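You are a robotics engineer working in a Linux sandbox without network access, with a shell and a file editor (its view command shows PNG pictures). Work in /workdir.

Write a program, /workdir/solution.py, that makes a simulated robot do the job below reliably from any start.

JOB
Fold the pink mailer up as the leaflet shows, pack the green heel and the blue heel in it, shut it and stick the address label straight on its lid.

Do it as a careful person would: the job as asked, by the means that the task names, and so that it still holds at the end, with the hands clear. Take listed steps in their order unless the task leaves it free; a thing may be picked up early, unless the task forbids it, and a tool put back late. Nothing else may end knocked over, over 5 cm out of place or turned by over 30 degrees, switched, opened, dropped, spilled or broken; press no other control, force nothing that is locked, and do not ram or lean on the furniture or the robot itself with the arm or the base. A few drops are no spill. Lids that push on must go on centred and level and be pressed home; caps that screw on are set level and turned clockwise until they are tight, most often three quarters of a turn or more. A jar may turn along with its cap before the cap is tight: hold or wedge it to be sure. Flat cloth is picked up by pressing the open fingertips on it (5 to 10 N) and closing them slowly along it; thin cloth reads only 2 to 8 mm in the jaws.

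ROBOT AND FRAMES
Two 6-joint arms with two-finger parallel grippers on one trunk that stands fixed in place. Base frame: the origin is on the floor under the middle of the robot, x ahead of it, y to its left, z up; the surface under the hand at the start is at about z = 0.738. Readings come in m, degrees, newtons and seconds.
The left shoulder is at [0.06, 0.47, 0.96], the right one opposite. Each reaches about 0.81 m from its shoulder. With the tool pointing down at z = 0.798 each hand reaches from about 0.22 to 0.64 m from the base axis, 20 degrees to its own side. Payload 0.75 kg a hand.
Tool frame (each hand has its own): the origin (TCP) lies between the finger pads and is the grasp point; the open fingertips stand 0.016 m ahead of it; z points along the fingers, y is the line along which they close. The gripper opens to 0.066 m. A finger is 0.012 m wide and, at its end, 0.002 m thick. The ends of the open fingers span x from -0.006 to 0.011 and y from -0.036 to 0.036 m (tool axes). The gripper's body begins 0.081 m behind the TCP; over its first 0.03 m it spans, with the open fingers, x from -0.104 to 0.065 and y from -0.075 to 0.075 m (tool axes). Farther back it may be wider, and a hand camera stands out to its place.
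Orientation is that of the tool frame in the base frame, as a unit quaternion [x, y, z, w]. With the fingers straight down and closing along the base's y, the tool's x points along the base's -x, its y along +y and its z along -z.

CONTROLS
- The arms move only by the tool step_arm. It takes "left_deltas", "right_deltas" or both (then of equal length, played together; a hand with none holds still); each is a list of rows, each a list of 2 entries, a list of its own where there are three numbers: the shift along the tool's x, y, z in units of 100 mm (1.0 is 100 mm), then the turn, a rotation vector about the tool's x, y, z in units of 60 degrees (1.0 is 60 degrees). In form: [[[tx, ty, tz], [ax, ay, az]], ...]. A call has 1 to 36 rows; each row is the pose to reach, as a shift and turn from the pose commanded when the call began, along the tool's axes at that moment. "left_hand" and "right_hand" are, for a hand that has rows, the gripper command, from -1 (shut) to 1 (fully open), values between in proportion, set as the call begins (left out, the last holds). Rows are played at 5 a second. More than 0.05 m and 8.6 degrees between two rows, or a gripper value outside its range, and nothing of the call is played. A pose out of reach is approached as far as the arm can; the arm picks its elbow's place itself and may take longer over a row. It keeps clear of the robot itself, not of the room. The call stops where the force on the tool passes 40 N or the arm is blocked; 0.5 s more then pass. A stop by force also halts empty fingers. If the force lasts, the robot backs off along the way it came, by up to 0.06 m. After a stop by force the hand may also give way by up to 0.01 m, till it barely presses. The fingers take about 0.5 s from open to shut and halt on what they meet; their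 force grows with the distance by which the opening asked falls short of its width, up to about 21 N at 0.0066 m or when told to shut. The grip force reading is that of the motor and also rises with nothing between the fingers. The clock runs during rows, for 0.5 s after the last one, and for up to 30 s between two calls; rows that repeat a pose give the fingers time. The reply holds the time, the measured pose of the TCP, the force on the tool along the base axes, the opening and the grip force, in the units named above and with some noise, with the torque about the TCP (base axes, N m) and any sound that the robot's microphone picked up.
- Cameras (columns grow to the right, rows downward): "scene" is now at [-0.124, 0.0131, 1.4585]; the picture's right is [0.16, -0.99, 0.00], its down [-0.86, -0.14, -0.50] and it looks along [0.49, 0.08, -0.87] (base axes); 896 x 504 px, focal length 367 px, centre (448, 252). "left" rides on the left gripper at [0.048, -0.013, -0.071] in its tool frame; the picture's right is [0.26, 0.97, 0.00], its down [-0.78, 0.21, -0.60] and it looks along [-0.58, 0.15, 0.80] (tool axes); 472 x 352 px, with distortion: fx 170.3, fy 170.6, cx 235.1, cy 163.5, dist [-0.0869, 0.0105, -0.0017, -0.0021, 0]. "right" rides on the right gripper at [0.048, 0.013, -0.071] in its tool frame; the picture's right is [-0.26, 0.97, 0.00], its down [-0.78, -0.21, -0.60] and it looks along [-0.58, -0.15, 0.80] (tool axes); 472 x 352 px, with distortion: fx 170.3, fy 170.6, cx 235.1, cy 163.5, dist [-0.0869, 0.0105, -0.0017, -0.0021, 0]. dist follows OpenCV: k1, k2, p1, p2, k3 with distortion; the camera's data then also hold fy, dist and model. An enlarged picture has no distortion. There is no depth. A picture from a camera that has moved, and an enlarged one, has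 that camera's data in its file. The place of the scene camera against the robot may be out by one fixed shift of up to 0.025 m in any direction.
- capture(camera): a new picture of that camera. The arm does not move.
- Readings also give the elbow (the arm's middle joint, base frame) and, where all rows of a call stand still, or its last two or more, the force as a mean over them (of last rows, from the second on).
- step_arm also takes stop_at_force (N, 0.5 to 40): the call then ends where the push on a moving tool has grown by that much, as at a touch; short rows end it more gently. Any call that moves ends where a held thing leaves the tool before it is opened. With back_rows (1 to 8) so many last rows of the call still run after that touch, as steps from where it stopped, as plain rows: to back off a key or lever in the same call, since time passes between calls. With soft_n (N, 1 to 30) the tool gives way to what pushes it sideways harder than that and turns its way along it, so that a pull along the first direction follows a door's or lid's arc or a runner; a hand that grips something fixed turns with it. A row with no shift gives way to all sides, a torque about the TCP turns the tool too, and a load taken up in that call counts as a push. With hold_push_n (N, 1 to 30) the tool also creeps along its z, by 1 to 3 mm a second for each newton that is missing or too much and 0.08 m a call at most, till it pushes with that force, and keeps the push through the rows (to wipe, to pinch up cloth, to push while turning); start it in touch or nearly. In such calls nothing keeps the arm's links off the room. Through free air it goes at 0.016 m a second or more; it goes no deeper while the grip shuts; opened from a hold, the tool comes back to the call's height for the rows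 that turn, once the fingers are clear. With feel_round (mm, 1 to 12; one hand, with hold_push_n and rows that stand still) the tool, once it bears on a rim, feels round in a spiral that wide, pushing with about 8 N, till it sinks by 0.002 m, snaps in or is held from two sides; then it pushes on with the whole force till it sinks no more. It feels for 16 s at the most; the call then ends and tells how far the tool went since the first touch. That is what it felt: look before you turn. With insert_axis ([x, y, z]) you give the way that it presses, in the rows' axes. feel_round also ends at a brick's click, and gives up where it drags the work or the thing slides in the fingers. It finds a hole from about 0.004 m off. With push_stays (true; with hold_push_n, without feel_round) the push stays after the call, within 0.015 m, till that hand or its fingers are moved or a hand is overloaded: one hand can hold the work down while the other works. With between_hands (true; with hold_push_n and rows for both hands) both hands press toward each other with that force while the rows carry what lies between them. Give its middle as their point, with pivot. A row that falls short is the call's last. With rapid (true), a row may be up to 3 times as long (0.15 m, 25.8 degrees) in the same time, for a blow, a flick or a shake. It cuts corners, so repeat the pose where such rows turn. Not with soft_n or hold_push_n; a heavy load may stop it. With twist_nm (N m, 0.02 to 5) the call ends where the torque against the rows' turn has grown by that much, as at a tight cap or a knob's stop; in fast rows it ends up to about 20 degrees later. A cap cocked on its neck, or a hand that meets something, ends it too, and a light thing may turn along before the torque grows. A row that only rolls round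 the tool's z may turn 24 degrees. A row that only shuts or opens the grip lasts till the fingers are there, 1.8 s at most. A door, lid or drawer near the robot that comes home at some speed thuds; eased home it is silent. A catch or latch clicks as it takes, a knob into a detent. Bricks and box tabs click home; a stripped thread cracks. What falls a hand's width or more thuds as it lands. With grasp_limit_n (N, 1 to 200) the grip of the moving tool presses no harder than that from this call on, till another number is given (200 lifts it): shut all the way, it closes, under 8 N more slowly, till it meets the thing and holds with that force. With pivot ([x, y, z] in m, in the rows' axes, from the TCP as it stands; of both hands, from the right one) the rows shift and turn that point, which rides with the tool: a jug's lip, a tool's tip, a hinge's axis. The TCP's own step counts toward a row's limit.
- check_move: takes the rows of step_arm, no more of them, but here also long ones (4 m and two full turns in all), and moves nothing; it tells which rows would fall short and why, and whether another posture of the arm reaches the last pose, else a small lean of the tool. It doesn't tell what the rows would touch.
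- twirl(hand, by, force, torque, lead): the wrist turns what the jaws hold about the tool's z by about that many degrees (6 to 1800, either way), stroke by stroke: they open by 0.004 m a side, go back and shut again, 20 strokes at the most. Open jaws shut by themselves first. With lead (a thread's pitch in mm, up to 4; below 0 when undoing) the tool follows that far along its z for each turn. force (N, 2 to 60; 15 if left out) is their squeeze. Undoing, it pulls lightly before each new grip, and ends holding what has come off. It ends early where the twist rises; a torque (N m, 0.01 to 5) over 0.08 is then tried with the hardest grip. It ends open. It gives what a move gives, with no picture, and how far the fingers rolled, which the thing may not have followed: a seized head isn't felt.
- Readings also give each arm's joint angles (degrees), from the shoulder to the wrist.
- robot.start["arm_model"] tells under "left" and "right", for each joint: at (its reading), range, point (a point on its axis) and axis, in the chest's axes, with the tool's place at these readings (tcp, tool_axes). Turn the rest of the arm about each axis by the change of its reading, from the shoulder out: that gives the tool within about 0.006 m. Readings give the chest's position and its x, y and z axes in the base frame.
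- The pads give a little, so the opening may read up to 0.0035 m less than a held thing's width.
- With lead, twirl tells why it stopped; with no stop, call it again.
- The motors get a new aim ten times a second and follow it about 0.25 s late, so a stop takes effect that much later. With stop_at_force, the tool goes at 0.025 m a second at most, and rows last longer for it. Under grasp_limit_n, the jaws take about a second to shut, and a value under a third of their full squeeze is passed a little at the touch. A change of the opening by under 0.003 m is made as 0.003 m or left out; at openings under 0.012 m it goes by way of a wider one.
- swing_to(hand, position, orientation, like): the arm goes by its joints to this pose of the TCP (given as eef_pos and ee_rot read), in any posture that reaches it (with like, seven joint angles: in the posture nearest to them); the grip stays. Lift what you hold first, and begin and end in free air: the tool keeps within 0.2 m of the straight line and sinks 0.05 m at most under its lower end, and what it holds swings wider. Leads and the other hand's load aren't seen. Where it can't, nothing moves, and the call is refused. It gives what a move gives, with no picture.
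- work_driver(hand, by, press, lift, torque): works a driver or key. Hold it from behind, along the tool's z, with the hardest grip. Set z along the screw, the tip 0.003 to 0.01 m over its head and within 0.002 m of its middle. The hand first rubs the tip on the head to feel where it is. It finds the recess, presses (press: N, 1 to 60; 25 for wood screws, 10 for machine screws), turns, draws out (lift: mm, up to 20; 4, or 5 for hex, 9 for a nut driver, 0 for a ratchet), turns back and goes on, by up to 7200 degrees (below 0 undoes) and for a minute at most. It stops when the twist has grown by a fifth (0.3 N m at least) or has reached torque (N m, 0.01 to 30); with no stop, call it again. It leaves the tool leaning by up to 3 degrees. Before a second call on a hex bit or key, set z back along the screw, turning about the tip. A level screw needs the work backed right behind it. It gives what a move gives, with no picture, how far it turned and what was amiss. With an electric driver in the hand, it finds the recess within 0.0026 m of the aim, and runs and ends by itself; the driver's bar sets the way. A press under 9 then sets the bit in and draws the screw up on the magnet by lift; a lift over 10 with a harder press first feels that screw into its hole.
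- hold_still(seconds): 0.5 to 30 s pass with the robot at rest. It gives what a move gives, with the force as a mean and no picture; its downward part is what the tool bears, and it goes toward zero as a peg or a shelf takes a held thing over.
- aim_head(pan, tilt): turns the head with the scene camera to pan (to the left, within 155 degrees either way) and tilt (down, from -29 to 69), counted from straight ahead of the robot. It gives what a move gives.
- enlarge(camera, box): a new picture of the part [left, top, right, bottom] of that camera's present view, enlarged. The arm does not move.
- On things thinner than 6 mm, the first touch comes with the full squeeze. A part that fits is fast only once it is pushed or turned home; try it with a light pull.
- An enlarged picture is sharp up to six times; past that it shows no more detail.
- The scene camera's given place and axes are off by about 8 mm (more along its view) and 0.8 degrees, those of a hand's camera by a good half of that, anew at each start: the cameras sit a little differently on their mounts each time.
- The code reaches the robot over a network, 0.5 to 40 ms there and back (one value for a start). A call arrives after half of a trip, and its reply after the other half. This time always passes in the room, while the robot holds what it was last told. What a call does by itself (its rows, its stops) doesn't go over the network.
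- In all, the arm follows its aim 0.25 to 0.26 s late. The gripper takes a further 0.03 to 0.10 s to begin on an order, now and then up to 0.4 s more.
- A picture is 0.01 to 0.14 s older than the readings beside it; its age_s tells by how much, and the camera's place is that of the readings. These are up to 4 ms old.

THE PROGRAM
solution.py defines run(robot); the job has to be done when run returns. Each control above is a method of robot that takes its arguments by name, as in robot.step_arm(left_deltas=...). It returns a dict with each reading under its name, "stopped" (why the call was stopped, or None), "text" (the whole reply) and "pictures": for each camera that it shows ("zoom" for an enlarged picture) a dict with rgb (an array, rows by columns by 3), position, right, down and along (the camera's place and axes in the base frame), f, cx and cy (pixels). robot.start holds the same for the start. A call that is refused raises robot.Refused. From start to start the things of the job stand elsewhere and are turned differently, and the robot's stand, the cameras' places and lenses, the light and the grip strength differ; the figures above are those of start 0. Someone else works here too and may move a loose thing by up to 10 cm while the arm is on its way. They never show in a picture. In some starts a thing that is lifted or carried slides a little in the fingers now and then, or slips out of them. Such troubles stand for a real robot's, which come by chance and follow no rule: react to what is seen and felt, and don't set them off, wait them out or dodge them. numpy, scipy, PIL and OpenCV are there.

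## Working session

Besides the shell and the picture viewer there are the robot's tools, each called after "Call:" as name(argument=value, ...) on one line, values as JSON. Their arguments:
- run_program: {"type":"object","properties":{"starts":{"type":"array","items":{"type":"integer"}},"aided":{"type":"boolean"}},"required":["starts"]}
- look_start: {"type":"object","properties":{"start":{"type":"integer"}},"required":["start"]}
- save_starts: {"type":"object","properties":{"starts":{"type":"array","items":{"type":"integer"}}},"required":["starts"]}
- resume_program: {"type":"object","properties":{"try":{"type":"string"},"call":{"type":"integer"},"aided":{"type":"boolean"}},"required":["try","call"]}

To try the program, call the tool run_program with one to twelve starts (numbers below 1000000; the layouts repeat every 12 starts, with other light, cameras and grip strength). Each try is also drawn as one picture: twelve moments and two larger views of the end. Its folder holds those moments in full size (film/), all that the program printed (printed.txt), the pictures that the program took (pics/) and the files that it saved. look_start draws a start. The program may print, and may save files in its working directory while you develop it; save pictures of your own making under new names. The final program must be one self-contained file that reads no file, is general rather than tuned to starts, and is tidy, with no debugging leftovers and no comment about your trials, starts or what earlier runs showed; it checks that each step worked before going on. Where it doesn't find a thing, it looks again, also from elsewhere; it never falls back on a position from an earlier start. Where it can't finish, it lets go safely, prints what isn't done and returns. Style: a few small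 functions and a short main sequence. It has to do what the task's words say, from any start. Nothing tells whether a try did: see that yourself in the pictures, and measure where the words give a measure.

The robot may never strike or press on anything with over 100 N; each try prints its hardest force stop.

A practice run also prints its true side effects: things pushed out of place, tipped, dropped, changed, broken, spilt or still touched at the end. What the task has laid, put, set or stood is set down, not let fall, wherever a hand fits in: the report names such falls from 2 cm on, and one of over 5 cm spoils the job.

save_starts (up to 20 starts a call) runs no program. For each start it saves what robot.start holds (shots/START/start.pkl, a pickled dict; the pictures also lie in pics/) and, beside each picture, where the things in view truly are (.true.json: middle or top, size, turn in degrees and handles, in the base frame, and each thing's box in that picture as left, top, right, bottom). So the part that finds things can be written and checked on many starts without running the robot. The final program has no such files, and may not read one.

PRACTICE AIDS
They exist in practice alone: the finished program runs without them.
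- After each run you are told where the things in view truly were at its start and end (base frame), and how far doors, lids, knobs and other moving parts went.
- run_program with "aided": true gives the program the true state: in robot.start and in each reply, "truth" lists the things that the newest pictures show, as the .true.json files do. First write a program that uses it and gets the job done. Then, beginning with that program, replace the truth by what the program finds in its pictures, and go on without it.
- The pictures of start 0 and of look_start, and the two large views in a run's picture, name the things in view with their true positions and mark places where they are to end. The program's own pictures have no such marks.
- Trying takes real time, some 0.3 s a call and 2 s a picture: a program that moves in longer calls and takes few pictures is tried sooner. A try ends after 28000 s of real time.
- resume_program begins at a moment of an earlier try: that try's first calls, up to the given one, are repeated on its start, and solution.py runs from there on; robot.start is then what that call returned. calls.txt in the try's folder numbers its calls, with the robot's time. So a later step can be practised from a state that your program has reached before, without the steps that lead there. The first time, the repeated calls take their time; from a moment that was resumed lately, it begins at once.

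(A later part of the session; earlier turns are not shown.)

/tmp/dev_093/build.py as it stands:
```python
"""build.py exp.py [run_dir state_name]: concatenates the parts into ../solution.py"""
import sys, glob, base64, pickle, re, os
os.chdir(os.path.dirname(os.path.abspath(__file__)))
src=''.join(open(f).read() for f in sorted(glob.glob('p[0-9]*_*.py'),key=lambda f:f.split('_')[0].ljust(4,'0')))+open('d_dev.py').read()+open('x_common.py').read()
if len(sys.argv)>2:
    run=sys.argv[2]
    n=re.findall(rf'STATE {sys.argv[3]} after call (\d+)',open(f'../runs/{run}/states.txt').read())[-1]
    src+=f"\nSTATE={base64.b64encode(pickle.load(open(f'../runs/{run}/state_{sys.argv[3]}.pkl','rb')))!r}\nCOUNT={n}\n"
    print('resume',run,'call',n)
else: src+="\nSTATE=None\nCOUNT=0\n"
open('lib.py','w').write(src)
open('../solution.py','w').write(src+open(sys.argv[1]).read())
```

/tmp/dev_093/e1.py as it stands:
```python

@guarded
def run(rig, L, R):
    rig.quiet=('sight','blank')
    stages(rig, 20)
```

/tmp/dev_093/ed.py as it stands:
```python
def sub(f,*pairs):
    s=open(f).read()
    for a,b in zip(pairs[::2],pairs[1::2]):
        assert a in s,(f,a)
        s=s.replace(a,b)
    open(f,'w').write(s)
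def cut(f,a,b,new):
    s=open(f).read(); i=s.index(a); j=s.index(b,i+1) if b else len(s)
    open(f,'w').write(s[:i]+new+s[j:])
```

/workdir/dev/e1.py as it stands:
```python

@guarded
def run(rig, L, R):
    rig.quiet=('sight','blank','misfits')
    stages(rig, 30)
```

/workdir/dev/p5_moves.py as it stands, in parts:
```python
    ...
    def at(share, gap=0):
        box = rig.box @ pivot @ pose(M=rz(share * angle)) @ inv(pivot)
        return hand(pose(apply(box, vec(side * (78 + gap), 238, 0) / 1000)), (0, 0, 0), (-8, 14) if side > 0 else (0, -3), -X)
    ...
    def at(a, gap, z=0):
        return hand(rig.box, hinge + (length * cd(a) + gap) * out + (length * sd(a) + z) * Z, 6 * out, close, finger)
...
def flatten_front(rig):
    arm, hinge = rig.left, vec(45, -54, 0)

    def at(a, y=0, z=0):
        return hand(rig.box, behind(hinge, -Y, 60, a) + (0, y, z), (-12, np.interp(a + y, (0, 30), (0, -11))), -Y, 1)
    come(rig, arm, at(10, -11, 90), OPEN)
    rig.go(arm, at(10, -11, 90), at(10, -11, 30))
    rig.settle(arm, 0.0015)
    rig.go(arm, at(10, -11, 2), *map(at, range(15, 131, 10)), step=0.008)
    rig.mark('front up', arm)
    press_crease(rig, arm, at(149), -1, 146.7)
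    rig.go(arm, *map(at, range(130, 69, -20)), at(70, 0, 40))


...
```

```bash
cd /workdir/dev; grep -E "pressed[0-9]" ../runs/108_start55/log.txt | cut -c1-200; for d in ../runs/095*; do grep -A1 "pressed[0-9]" $d/log.txt | tail -2 | cut -c1-130 | tr '\n' ' '; echo; done; cat p1_math.py p25_box.py
```

```text
  pressed27 146.9 | l (42,18,33) m(-2,-2,-1) F(-6,-13,20) w66.0 g1.0 | F147 B68 lfe-20 lbe84 rfe-20 rbe81 | off -0.5 5.7 -1.2
  pressed29 | l (40,17,31) m(-4,-3,-5) F(-3,-10,14) w65.9 g1.0 | F149 B66 lfe-28 lbe82 rfe-28 rbe80 | off -0.3 1.8 -0.7  look s24 1s cover 0.99 moved -1.0 2.5 -0.5 err -0.2 1.3 -0.0 F80 lfe-8 rfe-10 rbe91/80 
  pressed29 | l (42,18,31) m(-2,-2,-5) F(-4,-11,16) w65.9 g0.1 | F149 B68 lfe-30 lbe82 rfe-30 rbe80 | off 0.1 4.4 -1.0  look s29 1s cover 0.99 moved 0.0 4.0 -1.0 err 0.1 -0.3 0.1 F80 lfe-8 rfe-10 
  pressed29 | l (42,19,32) m(-3,-1,-4) F(-3,-10,17) w65.9 g0.1 | F150 B68 lfe-31 lbe82 rfe-31 rbe80 | off 1.5 5.2 -0.9  look s23 1s cover 1.00 moved 0.5 4.5 -1.0 err -0.2 -0.5 -0.1 F82 lfe-10 rfe-12 rbe92/80 
  pressed29 | l (42,18,32) m(-3,-2,-4) F(-3,-11,16) w66.0 g0.3 | F149 B68 lfe-30 lbe82 rfe-30 rbe80 | off 0.2 3.6 -1.0  look s29 1s cover 0.99 moved 0.0 3.0 -0.8 err 0.1 0.4 0.0 F82 lfe-8 rfe-10 
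  pressed34 | l (42,16,30) m(-2,-4,-6) F(-2,-10,18) w66.0 g0.5 | F151 B67 lfe-34 lbe82 rfe-34 rbe81 | off 0.1 2.3 -0.8  look s29 1s cover 0.98 moved -0.5 2.5 -0.8 err -0.1 0.6 -0.2 F82 lfe-10 rfe-12 
  pressed29 | l (41,17,31) m(-3,-3,-5) F(-4,-11,16) w66.0 g0.3 | F149 B68 lfe-29 lbe82 rfe-29 rbe82 | off 0.4 2.0 -0.4  look s29 1s cover 1.00 moved 0.0 2.0 -0.7 err -0.2 0.5 -0.2 F82 lfe-10 rfe-10 
  pressed29 | l (41,18,30) m(-3,-2,-5) F(-3,-12,12) w66.0 g0.2 | F147 B67 lfe-23 lbe83 rfe-23 rbe84 | off -0.3 8.9 -2.3  look s29 1s cover 0.98 moved -1.5 9.0 -2.5 err -1.3 0.7 -0.1 F80 lfe-6 rfe-6 
  pressed29 | l (42,17,31) m(-3,-3,-4) F(-2,-10,14) w65.9 g1.0 | F148 B66 lfe-27 lbe82 rfe-27 rbe80 | off 0.0 4.2 -0.9  look s30 1s cover 0.99 moved -0.5 4.0 -1.2 err 0.5 0.5 -0.5 F80 lfe-8 rfe-8 
  pressed29 | l (43,19,32) m(-1,-1,-4) F(-3,-10,14) w66.0 g0.2 | F149 B68 lfe-28 lbe81 rfe-28 rbe81 | off 0.0 4.6 -0.9  look s19 1s cover 0.98 moved -1.0 4.5 -1.0 err -0.0 0.6 -0.0 F80 lfe-8 rfe-8 
  pressed29 | l (42,19,31) m(-3,-1,-4) F(-3,-12,16) w65.9 g0.9 | F149 B69 lfe-29 lbe81 rfe-29 rbe83 | off -1.0 3.5 -0.9  look s26 1s cover 0.98 moved -1.5 5.0 -1.0 err -0.2 1.3 -0.1 F80 lfe-10 rfe-10 
  pressed29 | l (42,17,30) m(-2,-3,-5) F(-4,-12,16) w66.1 g0.0 | F149 B69 lfe-28 lbe82 rfe-28 rbe84 | off 0.4 6.2 -2.4  look s23 1s cover 0.98 moved -2.0 7.5 -2.0 err -1.5 1.7 0.2 F81 lfe-8 rfe-8 
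  pressed29 | l (40,17,30) m(-4,-3,-6) F(-2,-11,15) w66.0 g0.9 | F149 B67 lfe-28 lbe82 rfe-28 rbe80 | off -0.1 2.5 -0.7  look s20 1s cover 0.99 moved 1.0 3.0 -0.5 err 1.1 0.4 0.4 F81 lfe-8 rfe-10 
from functools import partial
from itertools import product

import cv2
import numpy as np
from scipy.ndimage import map_coordinates
from scipy.optimize import least_squares
from scipy.spatial.transform import Rotation

inv, norm, rad, deg = np.linalg.inv, np.linalg.norm, np.radians, np.degrees


class Failed(Exception):
    """A step could not be done."""


# ---------------------------------------------------------------- geometry

def vec(*a):
    return np.array(a, float)


def unit(v):
    return np.asarray(v, float) / norm(v)


def turn(rotvec):
    return cv2.Rodrigues(np.array(rotvec, float))[0]


def rx(a):
    c, s = np.cos(a), np.sin(a)
    return np.array([[1, 0, 0], [0, c, -s], [0, s, c]])


def ry(a):
    c, s = np.cos(a), np.sin(a)
    return np.array([[c, 0, s], [0, 1, 0], [-s, 0, c]])


def rz(a):
    c, s = np.cos(a), np.sin(a)
    return np.array([[c, -s, 0], [s, c, 0], [0, 0, 1]])


def rotvec(M):
    return Rotation.from_matrix(M).as_rotvec()


def pose(p=(0, 0, 0), M=np.eye(3)):
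    T = np.eye(4)
    T[:3, :3], T[:3, 3] = M, p
    return T


def small(x):
    """The pose made of a shift and a rotation vector."""
    return pose(x[:3], turn(x[3:6]))


def apply(T, points):
    return points @ T[:3, :3].T + T[:3, 3]


def axes(z, y):
    """Tool axes with the fingers along z, closing as nearly as may be along y."""
    z = unit(z)
    y = unit(y - z * (z @ y))
    return np.column_stack([np.cross(y, z), y, z])


def blend(A, B, t):
    return pose(A[:3, 3] * (1 - t) + B[:3, 3] * t, A[:3, :3] @ turn(t * rotvec(A[:3, :3].T @ B[:3, :3])))


def steps(A, B, step, degrees=6):
    angle = deg(norm(rotvec(A[:3, :3].T @ B[:3, :3])))
    return int(np.ceil(max(norm(A[:3, 3] - B[:3, 3]) / step, angle / degrees, 1)))


def line(A, B, step=0.03):
    n = steps(A, B, step)
    return [blend(A, B, (i + 1) / n) for i in range(n)]


# ---------------------------------------------------------------- arms

SIDE = {'left': -1, 'right': 1}
TOOL = np.array([[0, 0, 1], [0, 1, 0], [-1, 0, 0.]])
TIP = pose((0.0035, 0, 0.016))
LIMITS = rad([[-175, 175], [-104, 70], [26, 175], [-175, 175], [-105, 126], [-175, 175]])


def shoulder(side):
    return vec(0.06, -0.47 * side, 0.96)


def links(side, q):
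    """The tool's pose, and a point and a direction of each joint's axis."""
    p, waist = shoulder(side), rz(side * q[0])
    upper = waist @ ry(q[1])
    fore = upper @ ry(q[2] - np.pi / 2)
    roll = fore @ rx(side * q[3])
    hand = roll @ ry(q[4])
    elbow = p + upper @ vec(0.06, 0, 0.3)
    wrist = elbow + 0.3 * fore[:, 0]
    T = pose(wrist + 0.2 * hand[:, 0], hand @ rx(side * q[5]) @ TOOL)
    return T, np.array([p, p, elbow, wrist, wrist, wrist]), np.array(
        [side * waist[:, 2], upper[:, 1], fore[:, 1], side * fore[:, 0], roll[:, 1], side * hand[:, 0]])


def fk(side, q):
    return links(side, q)[0]


def ik(side, T, near):
    w = T[:3, 3] - 0.2 * T[:3, 2] - shoulder(side)
    a, bend = np.hypot(0.06, 0.3), np.arctan2(0.06, 0.3)
    d = np.clip(norm(w), 0.05, a + 0.2999)
    waist = np.arctan2(w[1], w[0])
    q1 = np.arctan2(np.hypot(w[0], w[1]), w[2]) - np.arccos((a * a + d * d - 0.09) / (2 * a * d)) - bend
    q2 = np.pi - np.arccos((a * a + 0.09 - d * d) / (0.6 * a)) + bend
    N = (rz(waist) @ ry(q1 + q2 - np.pi / 2)).T @ T[:3, :3] @ TOOL.T
    both = [vec(side * waist, q1, q2, side * np.arctan2(k * N[1, 0], -k * N[2, 0]),
                k * np.arccos(np.clip(N[0, 0], -1, 1)), side * np.arctan2(k * N[0, 1], k * N[0, 2])) for k in (1, -1)]
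    return min(both, key=lambda q: abs(q[3] - near[3]) + abs(q[4] - near[4]))


def slack(q):
    """Degrees left to the nearest joint limit."""
    return deg(min((q - LIMITS[:, 0]).min(), (LIMITS[:, 1] - q).min()))


def jacobian(side, q):
    T, points, dirs = links(side, q)
    return np.cross(dirs, apply(T, TIP[:3, 3]) - points).T


def weight(side, q):
    """The torque of the arm's own weight at each joint."""
    T, points, dirs = links(side, q)
    masses = [(1, points[2], 0.7), (2, points[3], 0.7), (5, T[:3, 3] - 0.11 * T[:3, 2] - 0.01 * T[:3, 0], 0.7)]
    return sum(np.cross(dirs, p - points)[:, 2] * -9.81 * m * (np.arange(6) <= last) for last, p, m in masses)


# ---------------------------------------------------------------- the mailer
# Its frame is in mm: the origin is on the table under the floor's middle, x to the right, y toward the lid.

X, Y, Z = np.eye(3)
# Each panel: the panel it hangs on, a point of its crease, the way it sticks out, its outline on the right half.
MIDDLE_PANELS = {
    'floor': (None, (0, 0), Y, [(88.3, -54), (88.3, 54)]),
    'front': ('floor', (0, -54), -Y, [(85, -54), (85, -114), (13, -114)]),
    'back': ('floor', (0, 54), Y, [(85, 54), (85, 115.3)]),
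    'lid': ('back', (0, 115.3), Y, [(77, 115.3), (77, 220)]),
    'tuck': ('lid', (0, 220), Y, [(72.2, 220), (72.2, 252), (70.5, 260.4), (65.8, 267.6), (58.6, 272.3), (50.2, 274)])}
SIDE_PANELS = {
    'front ear': ('front', (85, 0), [(85, -112.5), (109, -110.5), (134, -96.3), (134, -60.5), (130, -56.7), (85, -56.7)]),
    'back ear': ('back', (85, 0), [(85, 56.7), (130, 56.7), (134, 60.5), (134, 96.3), (109, 110.5), (85, 112.5)]),
    'outer': ('floor', (88.3, 0), [(88.3, -55.3), (149.2, -55.3), (149.2, 55.3), (88.3, 55.3)]),
    'top': ('outer', (149.2, 0), [(149.2, -51.5), (156, -51.2), (156, 51.2), (149.2, 51.5)]),
    'inner': ('top', (156, 0), [(156, -51.2), (214, -48), (214, 48), (156, 51.2)]),
    'wing': ('lid', (77, 0), [(77, 117), (87, 119), (95, 123), (105, 131), (115, 142.5), (128.3, 162), (128.3, 194.5), (77, 213)])}


def panel_table():
    """Every panel, named as (kind, side), with its parent, crease, outward way and corners."""
    table = {}
    for kind, (parent, crease, out, half) in MIDDLE_PANELS.items():
        corners = half + [(-x, y) for x, y in half[::-1]]
        table[kind, 0] = (parent and (parent, 0), vec(*crease, 1.5), out, np.array([(*p, 1.5) for p in corners]))
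    for side in (-1, 1):
        for kind, (parent, crease, corners) in SIDE_PANELS.items():
            table[kind, side] = ((parent, side * (parent in SIDE_PANELS)), vec(side * crease[0], 0, 1.5), side * X,
                                 np.array([(side * x, y, 1.5) for x, y in corners]))
    return table


PANELS = panel_table()
FRONT, BACK, LID, TUCK = (('front', 0), ('back', 0), ('lid', 0), ('tuck', 0))


def folded(angles):
    """Where each panel of the flat blank goes when its creases stand at these angles."""
    places = {None: np.eye(4)}
    for name, (parent, crease, out, _) in PANELS.items():
        M = turn(np.cross(out, Z) * rad(angles.get(name, 0)))
        places[name] = places[parent] @ pose(crease - M @ crease, M)
    return places
```

```bash
cd /workdir/dev; python3 - <<'E'
from ed import *
sub('p5_moves.py',"at(149), -1, 146.7)","at(150), -1, 149)")
E
python3 build.py e1.py
```

```text
(no output)
```

Call:
run_program(starts=[48,49,50,51,52,53], aided=true)

```text
start 48: the program ran to its end; ended at 1108 s after 613 calls; force stops 0; side effects: none; picture: runs/109_start48/film.png
truly, at the start (base frame, m): pink mailer middle [0.304, 0.075, 0.739], turned -66.0 degrees; green heel middle [0.401, 0.393, 0.747], turned 170.0 degrees; pink mailer inside top [0.308, 0.076, 0.741], turned -66.0 degrees; blue heel middle [0.52, 0.429, 0.747], turned -83.0 degrees; address label middle [0.539, -0.195, 0.813], turned -77.0 degrees; pink mailer left lid wing middle [0.418, 0.233, 0.739], turned to 0.0 degrees (shut 90.0, open 0.0); pink mailer right front ear middle [0.272, -0.058, 0.739], turned to -0.0 degrees (shut 90.0, open 0.0); pink mailer right outer wall middle [0.352, -0.034, 0.739], turned to -0.0 degrees (shut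 90.0, open 0.0); pink mailer front wall middle [0.227, 0.041, 0.739], turned to 0.0 degrees (shut 90.0, open 0.0); pink mailer right wall top middle [0.366, -0.065, 0.739], turned to 0.0 degrees (shut 90.0, open 0.0); pink mailer left back ear middle [0.336, 0.208, 0.739], turned to 0.0 degrees (shut 90.0, open 0.0); pink mailer right inner wall middle [0.38, -0.096, 0.739], turned to 0.0 degrees (shut 90.0, open 0.0); pink mailer right back ear middle [0.424, 0.009, 0.739], turned to 0.0 degrees (shut 90.0, open 0.0); pink mailer back wall middle [0.382, 0.109, 0.739], turned to -0.0 degrees (shut 90.0, open 0.0); pink mailer lid middle [0.458, 0.142, 0.739], turned to -0.0 degrees (shut 90.0, open 0.0); pink mailer tuck flap middle [0.53, 0.174, 0.739], turned to -0.0 degrees (shut 90.0, open 0.0)
truly, at the end (base frame, m): pink mailer middle [0.416, 0.078, 0.739], turned -92.0 degrees; green heel middle [0.402, 0.052, 0.75], turned -3.0 degrees; pink mailer inside top [0.42, 0.078, 0.741], turned -92.0 degrees; blue heel middle [0.41, 0.112, 0.75], turned 179.0 degrees; address label middle [0.411, 0.066, 0.8], turned -91.0 degrees; pink mailer left wall top middle [0.419, 0.164, 0.8], turned to 88.3 degrees (shut 90.0, open 0.0); pink mailer right wall top middle [0.412, -0.007, 0.8], turned to 88.5 degrees (shut 90.0, open 0.0); pink mailer right front ear middle [0.382, -0.005, 0.769], turned to 89.5 degrees (shut 90.0, open 0.0); pink mailer left outer wall middle [0.42, 0.167, 0.77], turned to 89.5 degrees (shut 90.0, open 0.0); pink mailer left front ear middle [0.389, 0.165, 0.769], turned to 89.5 degrees (shut 90.0, open 0.0); pink mailer left lid wing middle [0.42, 0.156, 0.776], turned to 89.0 degrees (shut 90.0, open 0.0); pink mailer left inner wall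 middle [0.419, 0.16, 0.77], turned to 91.0 degrees (shut 90.0, open 0.0); pink mailer right outer wall middle [0.412, -0.01, 0.77], turned to 89.6 degrees (shut 90.0, open 0.0); pink mailer right lid wing middle [0.414, 0.001, 0.775], turned to 88.5 degrees (shut 90.0, open 0.0); pink mailer right inner wall middle [0.413, -0.003, 0.77], turned to 91.3 degrees (shut 90.0, open 0.0); pink mailer left back ear middle [0.449, 0.162, 0.768], turned to 89.5 degrees (shut 90.0, open 0.0)
truly, parts that move: pink mailer left lid wing turns from 90 (shut) to 0 (open) degrees: 0 at the start, 0 to 94.4 on the way, 89 at the end; pink mailer right front ear turns from 90 (shut) to 0 (open) degrees: -0 at the start, -27.3 to 172 on the way, 89.5 at the end; pink mailer right outer wall turns from 90 (shut) to 0 (open) degrees: -0 at the start, -0.9 to 90.4 on the way, 89.6 at the end; pink mailer front wall turns from 90 (shut) to 0 (open) degrees: 0 at the start, 0 to 148.6 on the way, 89.4 at the end; pink mailer right wall top turns from 90 (shut) to 0 (open) degrees: 0 at the start, -0.4 to 98.8 on the way, 88.5 at the end; pink mailer left back ear turns from 90 (shut) to 0 (open) degrees: 0 at the start, -46.9 to 162.2 on the way, 89.5 at the end; pink mailer right inner wall turns from 90 (shut) to 0 (open) degrees: 0 at the start, 0 to 111.1 on the way, 91.3 at the end; pink mailer right back ear turns from 90 (shut) to 0 (open) degrees: 0 at the start, -46.9 to 155.8 on the way, 89.5 at the end

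start 49: the program ran to its end; ended at 1164 s after 640 calls; force stops 0; side effects: none; picture: runs/109_start49/film.png
truly, at the start (base frame, m): pink mailer middle [0.28, 0.078, 0.738], turned -79.0 degrees; green heel middle [0.448, 0.291, 0.746], turned 17.0 degrees; pink mailer inside top [0.284, 0.079, 0.739], turned -79.0 degrees; blue heel middle [0.368, 0.299, 0.746], turned -74.0 degrees; address label middle [0.425, -0.22, 0.812], turned -77.0 degrees; pink mailer right wall top middle [0.309, -0.072, 0.738], turned to 0.0 degrees (shut 90.0, open 0.0); pink mailer right outer wall middle [0.302, -0.039, 0.738], turned to -0.0 degrees (shut 90.0, open 0.0); pink mailer right back ear middle [0.382, -0.013, 0.738], turned to 0.0 degrees (shut 90.0, open 0.0); pink mailer right inner wall middle [0.315, -0.105, 0.738], turned to 0.0 degrees (shut 90.0, open 0.0); pink mailer right lid wing middle [0.464, 0.012, 0.738], turned to 0.0 degrees (shut 90.0, open 0.0); pink mailer right front ear middle [0.219, -0.044, 0.738], turned to -0.0 degrees (shut 90.0, open 0.0); pink mailer back wall middle [0.363, 0.094, 0.738], turned to -0.0 degrees (shut 90.0, open 0.0); label feeder middle [0.472, -0.209, 0.774], turned -77.0 degrees; pink mailer lid middle [0.445, 0.109, 0.738], turned to -0.0 degrees (shut 90.0, open 0.0); pink mailer front wall middle [0.197, 0.063, 0.738], turned to 0.0 degrees (shut 90.0, open 0.0); pink mailer left inner wall middle [0.245, 0.261, 0.738], turned to 0.0 degrees (shut 90.0, open 0.0)
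truly, at the end (base frame, m): pink mailer middle [0.418, 0.074, 0.738], turned -91.0 degrees; green heel middle [0.413, 0.045, 0.749], turned 2.0 degrees; pink mailer inside top [0.422, 0.074, 0.739], turned -91.0 degrees; blue heel middle [0.414, 0.105, 0.749], turned -179.0 degrees; address label middle [0.417, 0.06, 0.799], turned -90.0 degrees; pink mailer left wall top middle [0.419, 0.159, 0.799], turned to 87.9 degrees (shut 90.0, open 0.0); pink mailer right wall top middle [0.417, -0.011, 0.799], turned to 88.9 degrees (shut 90.0, open 0.0); pink mailer right front ear middle [0.387, -0.011, 0.767], turned to 89.5 degrees (shut 90.0, open 0.0); pink mailer left outer wall middle [0.419, 0.163, 0.769], turned to 89.5 degrees (shut 90.0, open 0.0); pink mailer left front ear middle [0.389, 0.16, 0.767], turned to 89.5 degrees (shut 90.0, open 0.0); pink mailer left lid wing middle [0.42, 0.151, 0.774], turned to 89.0 degrees (shut 90.0, open 0.0); pink mailer left inner wall middle [0.419, 0.155, 0.769], turned to 91.5 degrees (shut 90.0, open 0.0); pink mailer right outer wall middle [0.417, -0.014, 0.769], turned to 89.6 degrees (shut 90.0, open 0.0); pink mailer left back ear middle [0.449, 0.159, 0.767], turned to 89.5 degrees (shut 90.0, open 0.0); pink mailer right lid wing middle [0.418, -0.004, 0.774], turned to 88.4 degrees (shut 90.0, open 0.0); pink mailer right inner wall middle [0.417, -0.008, 0.769], turned to 91.0 degrees (shut 90.0, open 0.0)
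truly, parts that move: pink mailer right wall top turns from 90 (shut) to 0 (open) degrees: 0 at the start, -0.3 to 98.7 on the way, 88.9 at the end; pink mailer right outer wall turns from 90 (shut) to 0 (open) degrees: -0 at the start, -4.4 to 90.5 on the way, 89.6 at the end; pink mailer right back ear turns from 90 (shut) to 0 (open) degrees: 0 at the start, -46.6 to 156.8 on the way, 89.5 at the end; pink mailer right inner wall turns from 90 (shut) to 0 (open) degrees: 0 at the start, 0 to 111.3 on the way, 91 at the end; pink mailer right lid wing turns from 90 (shut) to 0 (open) degrees: 0 at the start, 0 to 94.9 on the way, 88.4 at the end; pink mailer right front ear turns from 90 (shut) to 0 (open) degrees: -0 at the start, -26.4 to 172 on the way, 89.5 at the end; pink mailer back wall turns from 90 (shut) to 0 (open) degrees: -0 at the start, -0 to 154.1 on the way, 91 at the end; pink mailer lid turns from 90 (shut) to 0 (open) degrees: -0 at the start, -6.9 to 91.5 on the way, 91.5 at the end

start 50: the program ran to its end; ended at 1122 s after 625 calls; force stops 1, the hardest at 42 N; side effects: none; picture: runs/109_start50/film.png
truly, at the start (base frame, m): pink mailer middle [0.23, 0.229, 0.745], turned -90.0 degrees; green heel middle [0.47, 0.399, 0.753], turned 98.0 degrees; pink mailer inside top [0.234, 0.229, 0.746], turned -90.0 degrees; blue heel middle [0.392, 0.496, 0.753], turned 48.0 degrees; address label middle [0.418, -0.128, 0.819], turned -87.0 degrees; pink mailer right inner wall middle [0.229, 0.043, 0.745], turned to 0.0 degrees (shut 90.0, open 0.0); pink mailer right wall top middle [0.229, 0.076, 0.745], turned to 0.0 degrees (shut 90.0, open 0.0); pink mailer right back ear middle [0.313, 0.119, 0.745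], turned to 0.0 degrees (shut 90.0, open 0.0); pink mailer right outer wall middle [0.23, 0.11, 0.745], turned to -0.0 degrees (shut 90.0, open 0.0); pink mailer right lid wing middle [0.398, 0.128, 0.745], turned to 0.0 degrees (shut 90.0, open 0.0); pink mailer right front ear middle [0.147, 0.12, 0.745], turned to -0.0 degrees (shut 90.0, open 0.0); pink mailer back wall middle [0.315, 0.228, 0.745], turned to -0.0 degrees (shut 90.0, open 0.0); pink mailer lid middle [0.398, 0.228, 0.745], turned to -0.0 degrees (shut 90.0, open 0.0); label feeder middle [0.466, -0.126, 0.781], turned -87.0 degrees; pink mailer front wall middle [0.146, 0.229, 0.745], turned to -0.0 degrees (shut 90.0, open 0.0); pink mailer left lid wing middle [0.399, 0.327, 0.745], turned to 0.0 degrees (shut 90.0, open 0.0)
truly, at the end (base frame, m): pink mailer middle [0.403, 0.08, 0.745], turned -88.0 degrees; green heel middle [0.396, 0.054, 0.756], turned 5.0 degrees; pink mailer inside top [0.407, 0.081, 0.746], turned -88.0 degrees; blue heel middle [0.393, 0.114, 0.756], turned 1.0 degrees; address label middle [0.403, 0.067, 0.805], turned -89.0 degrees; pink mailer left wall top middle [0.4, 0.166, 0.806], turned to 87.9 degrees (shut 90.0, open 0.0); pink mailer right wall top middle [0.405, -0.005, 0.806], turned to 88.0 degrees (shut 90.0, open 0.0); pink mailer right front ear middle [0.375, -0.006, 0.774], turned to 89.5 degrees (shut 90.0, open 0.0); label feeder middle [0.465, -0.126, 0.781], turned -86.0 degrees; pink mailer left outer wall middle [0.4, 0.169, 0.776], turned to 89.5 degrees (shut 90.0, open 0.0); pink mailer right outer wall middle [0.405, -0.008, 0.776], turned to 89.6 degrees (shut 90.0, open 0.0); pink mailer left lid wing middle [0.401, 0.158, 0.781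], turned to 89.0 degrees (shut 90.0, open 0.0); pink mailer left inner wall middle [0.4, 0.162, 0.776], turned to 91.4 degrees (shut 90.0, open 0.0); pink mailer right lid wing middle [0.406, 0.003, 0.781], turned to 88.3 degrees (shut 90.0, open 0.0); pink mailer right inner wall middle [0.405, -0.001, 0.776], turned to 92.0 degrees (shut 90.0, open 0.0); pink mailer left back ear middle [0.43, 0.166, 0.774], turned to 89.5 degrees (shut 90.0, open 0.0)
truly, parts that move: pink mailer right inner wall turns from 90 (shut) to 0 (open) degrees: 0 at the start, -0.3 to 110.3 on the way, 92 at the end; pink mailer right wall top turns from 90 (shut) to 0 (open) degrees: 0 at the start, -0.1 to 99.2 on the way, 88 at the end; pink mailer right back ear turns from 90 (shut) to 0 (open) degrees: 0 at the start, -38.9 to 162.3 on the way, 89.5 at the end; pink mailer right outer wall turns from 90 (shut) to 0 (open) degrees: -0 at the start, -28 to 90.4 on the way, 89.6 at the end; pink mailer right lid wing turns from 90 (shut) to 0 (open) degrees: 0 at the start, -0.1 to 95 on the way, 88.3 at the end; pink mailer right front ear turns from 90 (shut) to 0 (open) degrees: -0 at the start, -23.5 to 172 on the way, 89.5 at the end; pink mailer back wall turns from 90 (shut) to 0 (open) degrees: -0 at the start, -0 to 151.6 on the way, 91 at the end; pink mailer lid turns from 90 (shut) to 0 (open) degrees: -0 at the start, -7.2 to 91.5 on the way, 91.5 at the end

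start 51: the program ran to its end; ended at 1220 s after 670 calls; force stops 0; side effects: none; picture: runs/109_start51/film.png
truly, at the start (base frame, m): pink mailer middle [0.337, 0.037, 0.745], turned -104.0 degrees; green heel middle [0.36, 0.385, 0.753], turned -7.0 degrees; pink mailer inside top [0.341, 0.036, 0.747], turned -104.0 degrees; blue heel middle [0.531, 0.244, 0.753], turned 15.0 degrees; address label middle [0.428, -0.192, 0.819], turned -121.0 degrees; pink mailer left inner wall middle [0.383, 0.218, 0.745], turned to 0.0 degrees (shut 90.0, open 0.0); pink mailer left wall top middle [0.375, 0.185, 0.745], turned to 0.0 degrees (shut 90.0, open 0.0); pink mailer left outer wall middle [0.367, 0.153, 0.745], turned to -0.0 degrees (shut 90.0, open 0.0); pink mailer left front ear middle [0.284, 0.163, 0.745], turned to -0.0 degrees (shut 90.0, open 0.0); pink mailer left back ear middle [0.445, 0.122, 0.745], turned to 0.0 degrees (shut 90.0, open 0.0); pink mailer right outer wall middle [0.308, -0.078, 0.745], turned to -0.0 degrees (shut 90.0, open 0.0); pink mailer right wall top middle [0.3, -0.111, 0.745], turned to 0.0 degrees (shut 90.0, open 0.0); pink mailer right front ear middle [0.23, -0.048, 0.745], turned to -0.0 degrees (shut 90.0, open 0.0); pink mailer right inner wall middle [0.292, -0.143, 0.745], turned to 0.0 degrees (shut 90.0, open 0.0); pink mailer right back ear middle [0.391, -0.089, 0.745], turned to 0.0 degrees (shut 90.0, open 0.0); pink mailer front wall middle [0.256, 0.058, 0.745], turned to 0.0 degrees (shut 90.0, open 0.0)
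truly, at the end (base frame, m): pink mailer middle [0.413, 0.085, 0.745], turned -92.0 degrees; green heel middle [0.408, 0.058, 0.756], turned 179.0 degrees; pink mailer inside top [0.417, 0.085, 0.747], turned -92.0 degrees; blue heel middle [0.408, 0.116, 0.756], turned -3.0 degrees; address label middle [0.416, 0.071, 0.806], turned -92.0 degrees; pink mailer left wall top middle [0.417, 0.17, 0.806], turned to 88.9 degrees (shut 90.0, open 0.0); pink mailer right wall top middle [0.41, 0.0, 0.806], turned to 88.1 degrees (shut 90.0, open 0.0); pink mailer left outer wall middle [0.417, 0.173, 0.776], turned to 89.5 degrees (shut 90.0, open 0.0); pink mailer left front ear middle [0.386, 0.171, 0.775], turned to 89.5 degrees (shut 90.0, open 0.0); pink mailer left lid wing middle [0.417, 0.162, 0.782], turned to 89.0 degrees (shut 90.0, open 0.0); pink mailer right front ear middle [0.38, 0.001, 0.775], turned to 89.5 degrees (shut 90.0, open 0.0); pink mailer left inner wall middle [0.416, 0.166, 0.776], turned to 90.5 degrees (shut 90.0, open 0.0); pink mailer left back ear middle [0.446, 0.169, 0.774], turned to 89.5 degrees (shut 90.0, open 0.0); pink mailer right outer wall middle [0.41, -0.003, 0.776], turned to 89.5 degrees (shut 90.0, open 0.0); pink mailer right lid wing middle [0.412, 0.008, 0.782], turned to 89.0 degrees (shut 90.0, open 0.0); pink mailer right inner wall middle [0.41, 0.004, 0.777], turned to 91.3 degrees (shut 90.0, open 0.0)
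truly, parts that move: pink mailer left inner wall turns from 90 (shut) to 0 (open) degrees: 0 at the start, 0 to 109.7 on the way, 90.5 at the end; pink mailer left wall top turns from 90 (shut) to 0 (open) degrees: 0 at the start, -0.5 to 99.4 on the way, 88.9 at the end; pink mailer left outer wall turns from 90 (shut) to 0 (open) degrees: -0 at the start, -2.1 to 90.4 on the way, 89.5 at the end; pink mailer left front ear turns from 90 (shut) to 0 (open) degrees: -0 at the start, -27.2 to 172 on the way, 89.5 at the end; pink mailer left back ear turns from 90 (shut) to 0 (open) degrees: 0 at the start, -38.1 to 159.7 on the way, 89.5 at the end; pink mailer right outer wall turns from 90 (shut) to 0 (open) degrees: -0 at the start, -8.7 to 90.5 on the way, 89.5 at the end; pink mailer right wall top turns from 90 (shut) to 0 (open) degrees: 0 at the start, -0.4 to 94 on the way, 88.1 at the end; pink mailer right front ear turns from 90 (shut) to 0 (open) degrees: -0 at the start, -27.2 to 172 on the way, 89.5 at the end

start 52: the program ran to its end; ended at 1119 s after 617 calls; force stops 0; side effects: none; picture: runs/109_start52/film.png
truly, at the start (base frame, m): pink mailer middle [0.317, 0.14, 0.74], turned -85.0 degrees; green heel middle [0.278, 0.424, 0.748], turned -126.0 degrees; pink mailer inside top [0.321, 0.14, 0.741], turned -85.0 degrees; blue heel middle [0.441, 0.366, 0.748], turned -170.0 degrees; address label middle [0.427, -0.138, 0.814], turned -90.0 degrees; pink mailer right front ear middle [0.244, 0.025, 0.74], turned to -0.0 degrees (shut 90.0, open 0.0); pink mailer right outer wall middle [0.328, 0.021, 0.74], turned to -0.0 degrees (shut 90.0, open 0.0); pink mailer right wall top middle [0.331, -0.012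, 0.74], turned to 0.0 degrees (shut 90.0, open 0.0); pink mailer right inner wall middle [0.333, -0.045, 0.74], turned to 0.0 degrees (shut 90.0, open 0.0); pink mailer front wall middle [0.234, 0.133, 0.74], turned to 0.0 degrees (shut 90.0, open 0.0); pink mailer right back ear middle [0.41, 0.039, 0.74], turned to 0.0 degrees (shut 90.0, open 0.0); pink mailer back wall middle [0.402, 0.147, 0.74], turned to -0.0 degrees (shut 90.0, open 0.0); pink mailer right lid wing middle [0.493, 0.055, 0.74], turned to 0.0 degrees (shut 90.0, open 0.0); pink mailer left front ear middle [0.225, 0.241, 0.74], turned to -0.0 degrees (shut 90.0, open 0.0); label feeder middle [0.475, -0.138, 0.776], turned -90.0 degrees; pink mailer left outer wall middle [0.307, 0.259, 0.74], turned to -0.0 degrees (shut 90.0, open 0.0)
truly, at the end (base frame, m): pink mailer middle [0.412, 0.073, 0.74], turned -93.0 degrees; green heel middle [0.404, 0.047, 0.751], turned 177.0 degrees; pink mailer inside top [0.416, 0.073, 0.741], turned -93.0 degrees; blue heel middle [0.406, 0.107, 0.751], turned -4.0 degrees; address label middle [0.41, 0.059, 0.801], turned -92.0 degrees; pink mailer left wall top middle [0.416, 0.159, 0.801], turned to 88.3 degrees (shut 90.0, open 0.0); pink mailer right wall top middle [0.409, -0.012, 0.801], turned to 86.3 degrees (shut 90.0, open 0.0); pink mailer right front ear middle [0.378, -0.01, 0.769], turned to 89.5 degrees (shut 90.0, open 0.0); pink mailer left outer wall middle [0.416, 0.162, 0.771], turned to 89.5 degrees (shut 90.0, open 0.0); pink mailer left front ear middle [0.386, 0.16, 0.769], turned to 89.5 degrees (shut 90.0, open 0.0); pink mailer left lid wing middle [0.417, 0.151, 0.776], turned to 89.0 degrees (shut 90.0, open 0.0); pink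 mailer left inner wall middle [0.416, 0.155, 0.771], turned to 91.1 degrees (shut 90.0, open 0.0); pink mailer right outer wall middle [0.408, -0.015, 0.771], turned to 89.6 degrees (shut 90.0, open 0.0); pink mailer left back ear middle [0.446, 0.157, 0.769], turned to 89.5 degrees (shut 90.0, open 0.0); pink mailer right inner wall middle [0.409, -0.008, 0.771], turned to 93.0 degrees (shut 90.0, open 0.0); pink mailer right lid wing middle [0.41, -0.004, 0.776], turned to 89.0 degrees (shut 90.0, open 0.0)
truly, parts that move: pink mailer right front ear turns from 90 (shut) to 0 (open) degrees: -0 at the start, -32 to 172 on the way, 89.5 at the end; pink mailer right outer wall turns from 90 (shut) to 0 (open) degrees: -0 at the start, -11.4 to 90.5 on the way, 89.6 at the end; pink mailer right wall top turns from 90 (shut) to 0 (open) degrees: 0 at the start, -0.4 to 91.6 on the way, 86.3 at the end; pink mailer right inner wall turns from 90 (shut) to 0 (open) degrees: 0 at the start, 0 to 110.8 on the way, 93 at the end; pink mailer front wall turns from 90 (shut) to 0 (open) degrees: 0 at the start, -0.1 to 150.3 on the way, 89.4 at the end; pink mailer right back ear turns from 90 (shut) to 0 (open) degrees: 0 at the start, -39.3 to 158.4 on the way, 89.5 at the end; pink mailer back wall turns from 90 (shut) to 0 (open) degrees: -0 at the start, -0 to 152.1 on the way, 91 at the end; pink mailer right lid wing turns from 90 (shut) to 0 (open) degrees: 0 at the start, 0 to 91.5 on the way, 89 at the end

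start 53: the program ran to its end; ended at 681 s after 396 calls; force stops 0; side effects: none; picture: runs/109_start53/film.png
truly, at the start (base frame, m): pink mailer middle [0.318, 0.194, 0.74], turned -78.0 degrees; green heel middle [0.323, 0.469, 0.748], turned -149.0 degrees; pink mailer inside top [0.322, 0.195, 0.741], turned -78.0 degrees; blue heel middle [0.469, 0.424, 0.748], turned -29.0 degrees; address label middle [0.445, -0.222, 0.814], turned -82.0 degrees; pink mailer right front ear middle [0.259, 0.07, 0.74], turned to -0.0 degrees (shut 90.0, open 0.0); pink mailer right wall top middle [0.349, 0.044, 0.74], turned to 0.0 degrees (shut 90.0, open 0.0); pink mailer right outer wall middle [0.343, 0.077, 0.74], turned to -0.0 degrees (shut 90.0, open 0.0); pink mailer right inner wall middle [0.356, 0.012, 0.74], turned to 0.0 degrees (shut 90.0, open 0.0); pink mailer front wall middle [0.236, 0.176, 0.74], turned to 0.0 degrees (shut 90.0, open 0.0); pink mailer right back ear middle [0.422, 0.104, 0.74], turned to 0.0 degrees (shut 90.0, open 0.0); pink mailer left inner wall middle [0.28, 0.376, 0.74], turned to 0.0 degrees (shut 90.0, open 0.0); pink mailer left wall top middle [0.287, 0.343, 0.74], turned to 0.0 degrees (shut 90.0, open 0.0); pink mailer left back ear middle [0.377, 0.317, 0.74], turned to 0.0 degrees (shut 90.0, open 0.0); pink mailer left outer wall middle [0.294, 0.31, 0.74], turned to -0.0 degrees (shut 90.0, open 0.0); pink mailer left lid wing middle [0.462, 0.325, 0.74], turned to 0.0 degrees (shut 90.0, open 0.0)
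truly, at the end (base frame, m): pink mailer middle [0.402, 0.168, 0.74], turned -100.0 degrees; green heel middle [0.352, 0.501, 0.748], turned 1.0 degrees; pink mailer inside top [0.406, 0.167, 0.741], turned -100.0 degrees; blue heel middle [0.455, 0.5, 0.748], turned 1.0 degrees; address label middle [0.445, -0.222, 0.814], turned -82.0 degrees; pink mailer right lid wing middle [0.474, 0.054, 0.848], turned to 1.3 degrees (shut 90.0, open 0.0); pink mailer right inner wall middle [0.37, -0.016, 0.74], turned to 0.2 degrees (shut 90.0, open 0.0); pink mailer right wall top middle [0.376, 0.017, 0.74], turned to -0.2 degrees (shut 90.0, open 0.0); pink mailer left front ear middle [0.348, 0.288, 0.761], turned to -3.5 degrees (shut 90.0, open 0.0); pink mailer right back ear middle [0.428, 0.074, 0.775], turned to 81.3 degrees (shut 90.0, open 0.0); pink mailer right front ear middle [0.333, 0.094, 0.777], turned to 89.7 degrees (shut 90.0, open 0.0); pink mailer right outer wall middle [0.382, 0.051, 0.74], turned to 0.0 degrees (shut 90.0, open 0.0); pink mailer left inner wall middle [0.434, 0.351, 0.74], turned to 0.3 degrees (shut 90.0, open 0.0); pink mailer left wall top middle [0.428, 0.318, 0.74], turned to -0.4 degrees (shut 90.0, open 0.0); pink mailer left outer wall middle [0.423, 0.285, 0.74], turned to 0.2 degrees (shut 90.0, open 0.0); pink mailer left lid wing middle [0.509, 0.25, 0.847], turned to 0.0 degrees (shut 90.0, open 0.0)
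truly, parts that move: pink mailer right front ear turns from 90 (shut) to 0 (open) degrees: -0 at the start, -18.1 to 170.1 on the way, 89.7 at the end; pink mailer right wall top turns from 90 (shut) to 0 (open) degrees: 0 at the start, -0.4 to 3.7 on the way, -0.2 at the end; pink mailer right outer wall turns from 90 (shut) to 0 (open) degrees: -0 at the start, -8.4 to 2.5 on the way, 0 at the end; pink mailer right inner wall turns from 90 (shut) to 0 (open) degrees: 0 at the start, 0 to 3.8 on the way, 0.2 at the end; pink mailer front wall turns from 90 (shut) to 0 (open) degrees: 0 at the start, 0 to 145.6 on the way, 49.2 at the end; pink mailer right back ear turns from 90 (shut) to 0 (open) degrees: 0 at the start, -37.8 to 158.9 on the way, 81.3 at the end; pink mailer left inner wall turns from 90 (shut) to 0 (open) degrees: 0 at the start, 0 to 0.5 on the way, 0.3 at the end; pink mailer left wall top turns from 90 (shut) to 0 (open) degrees: 0 at the start, -0.4 to 0.1 on the way, -0.4 at the end
```

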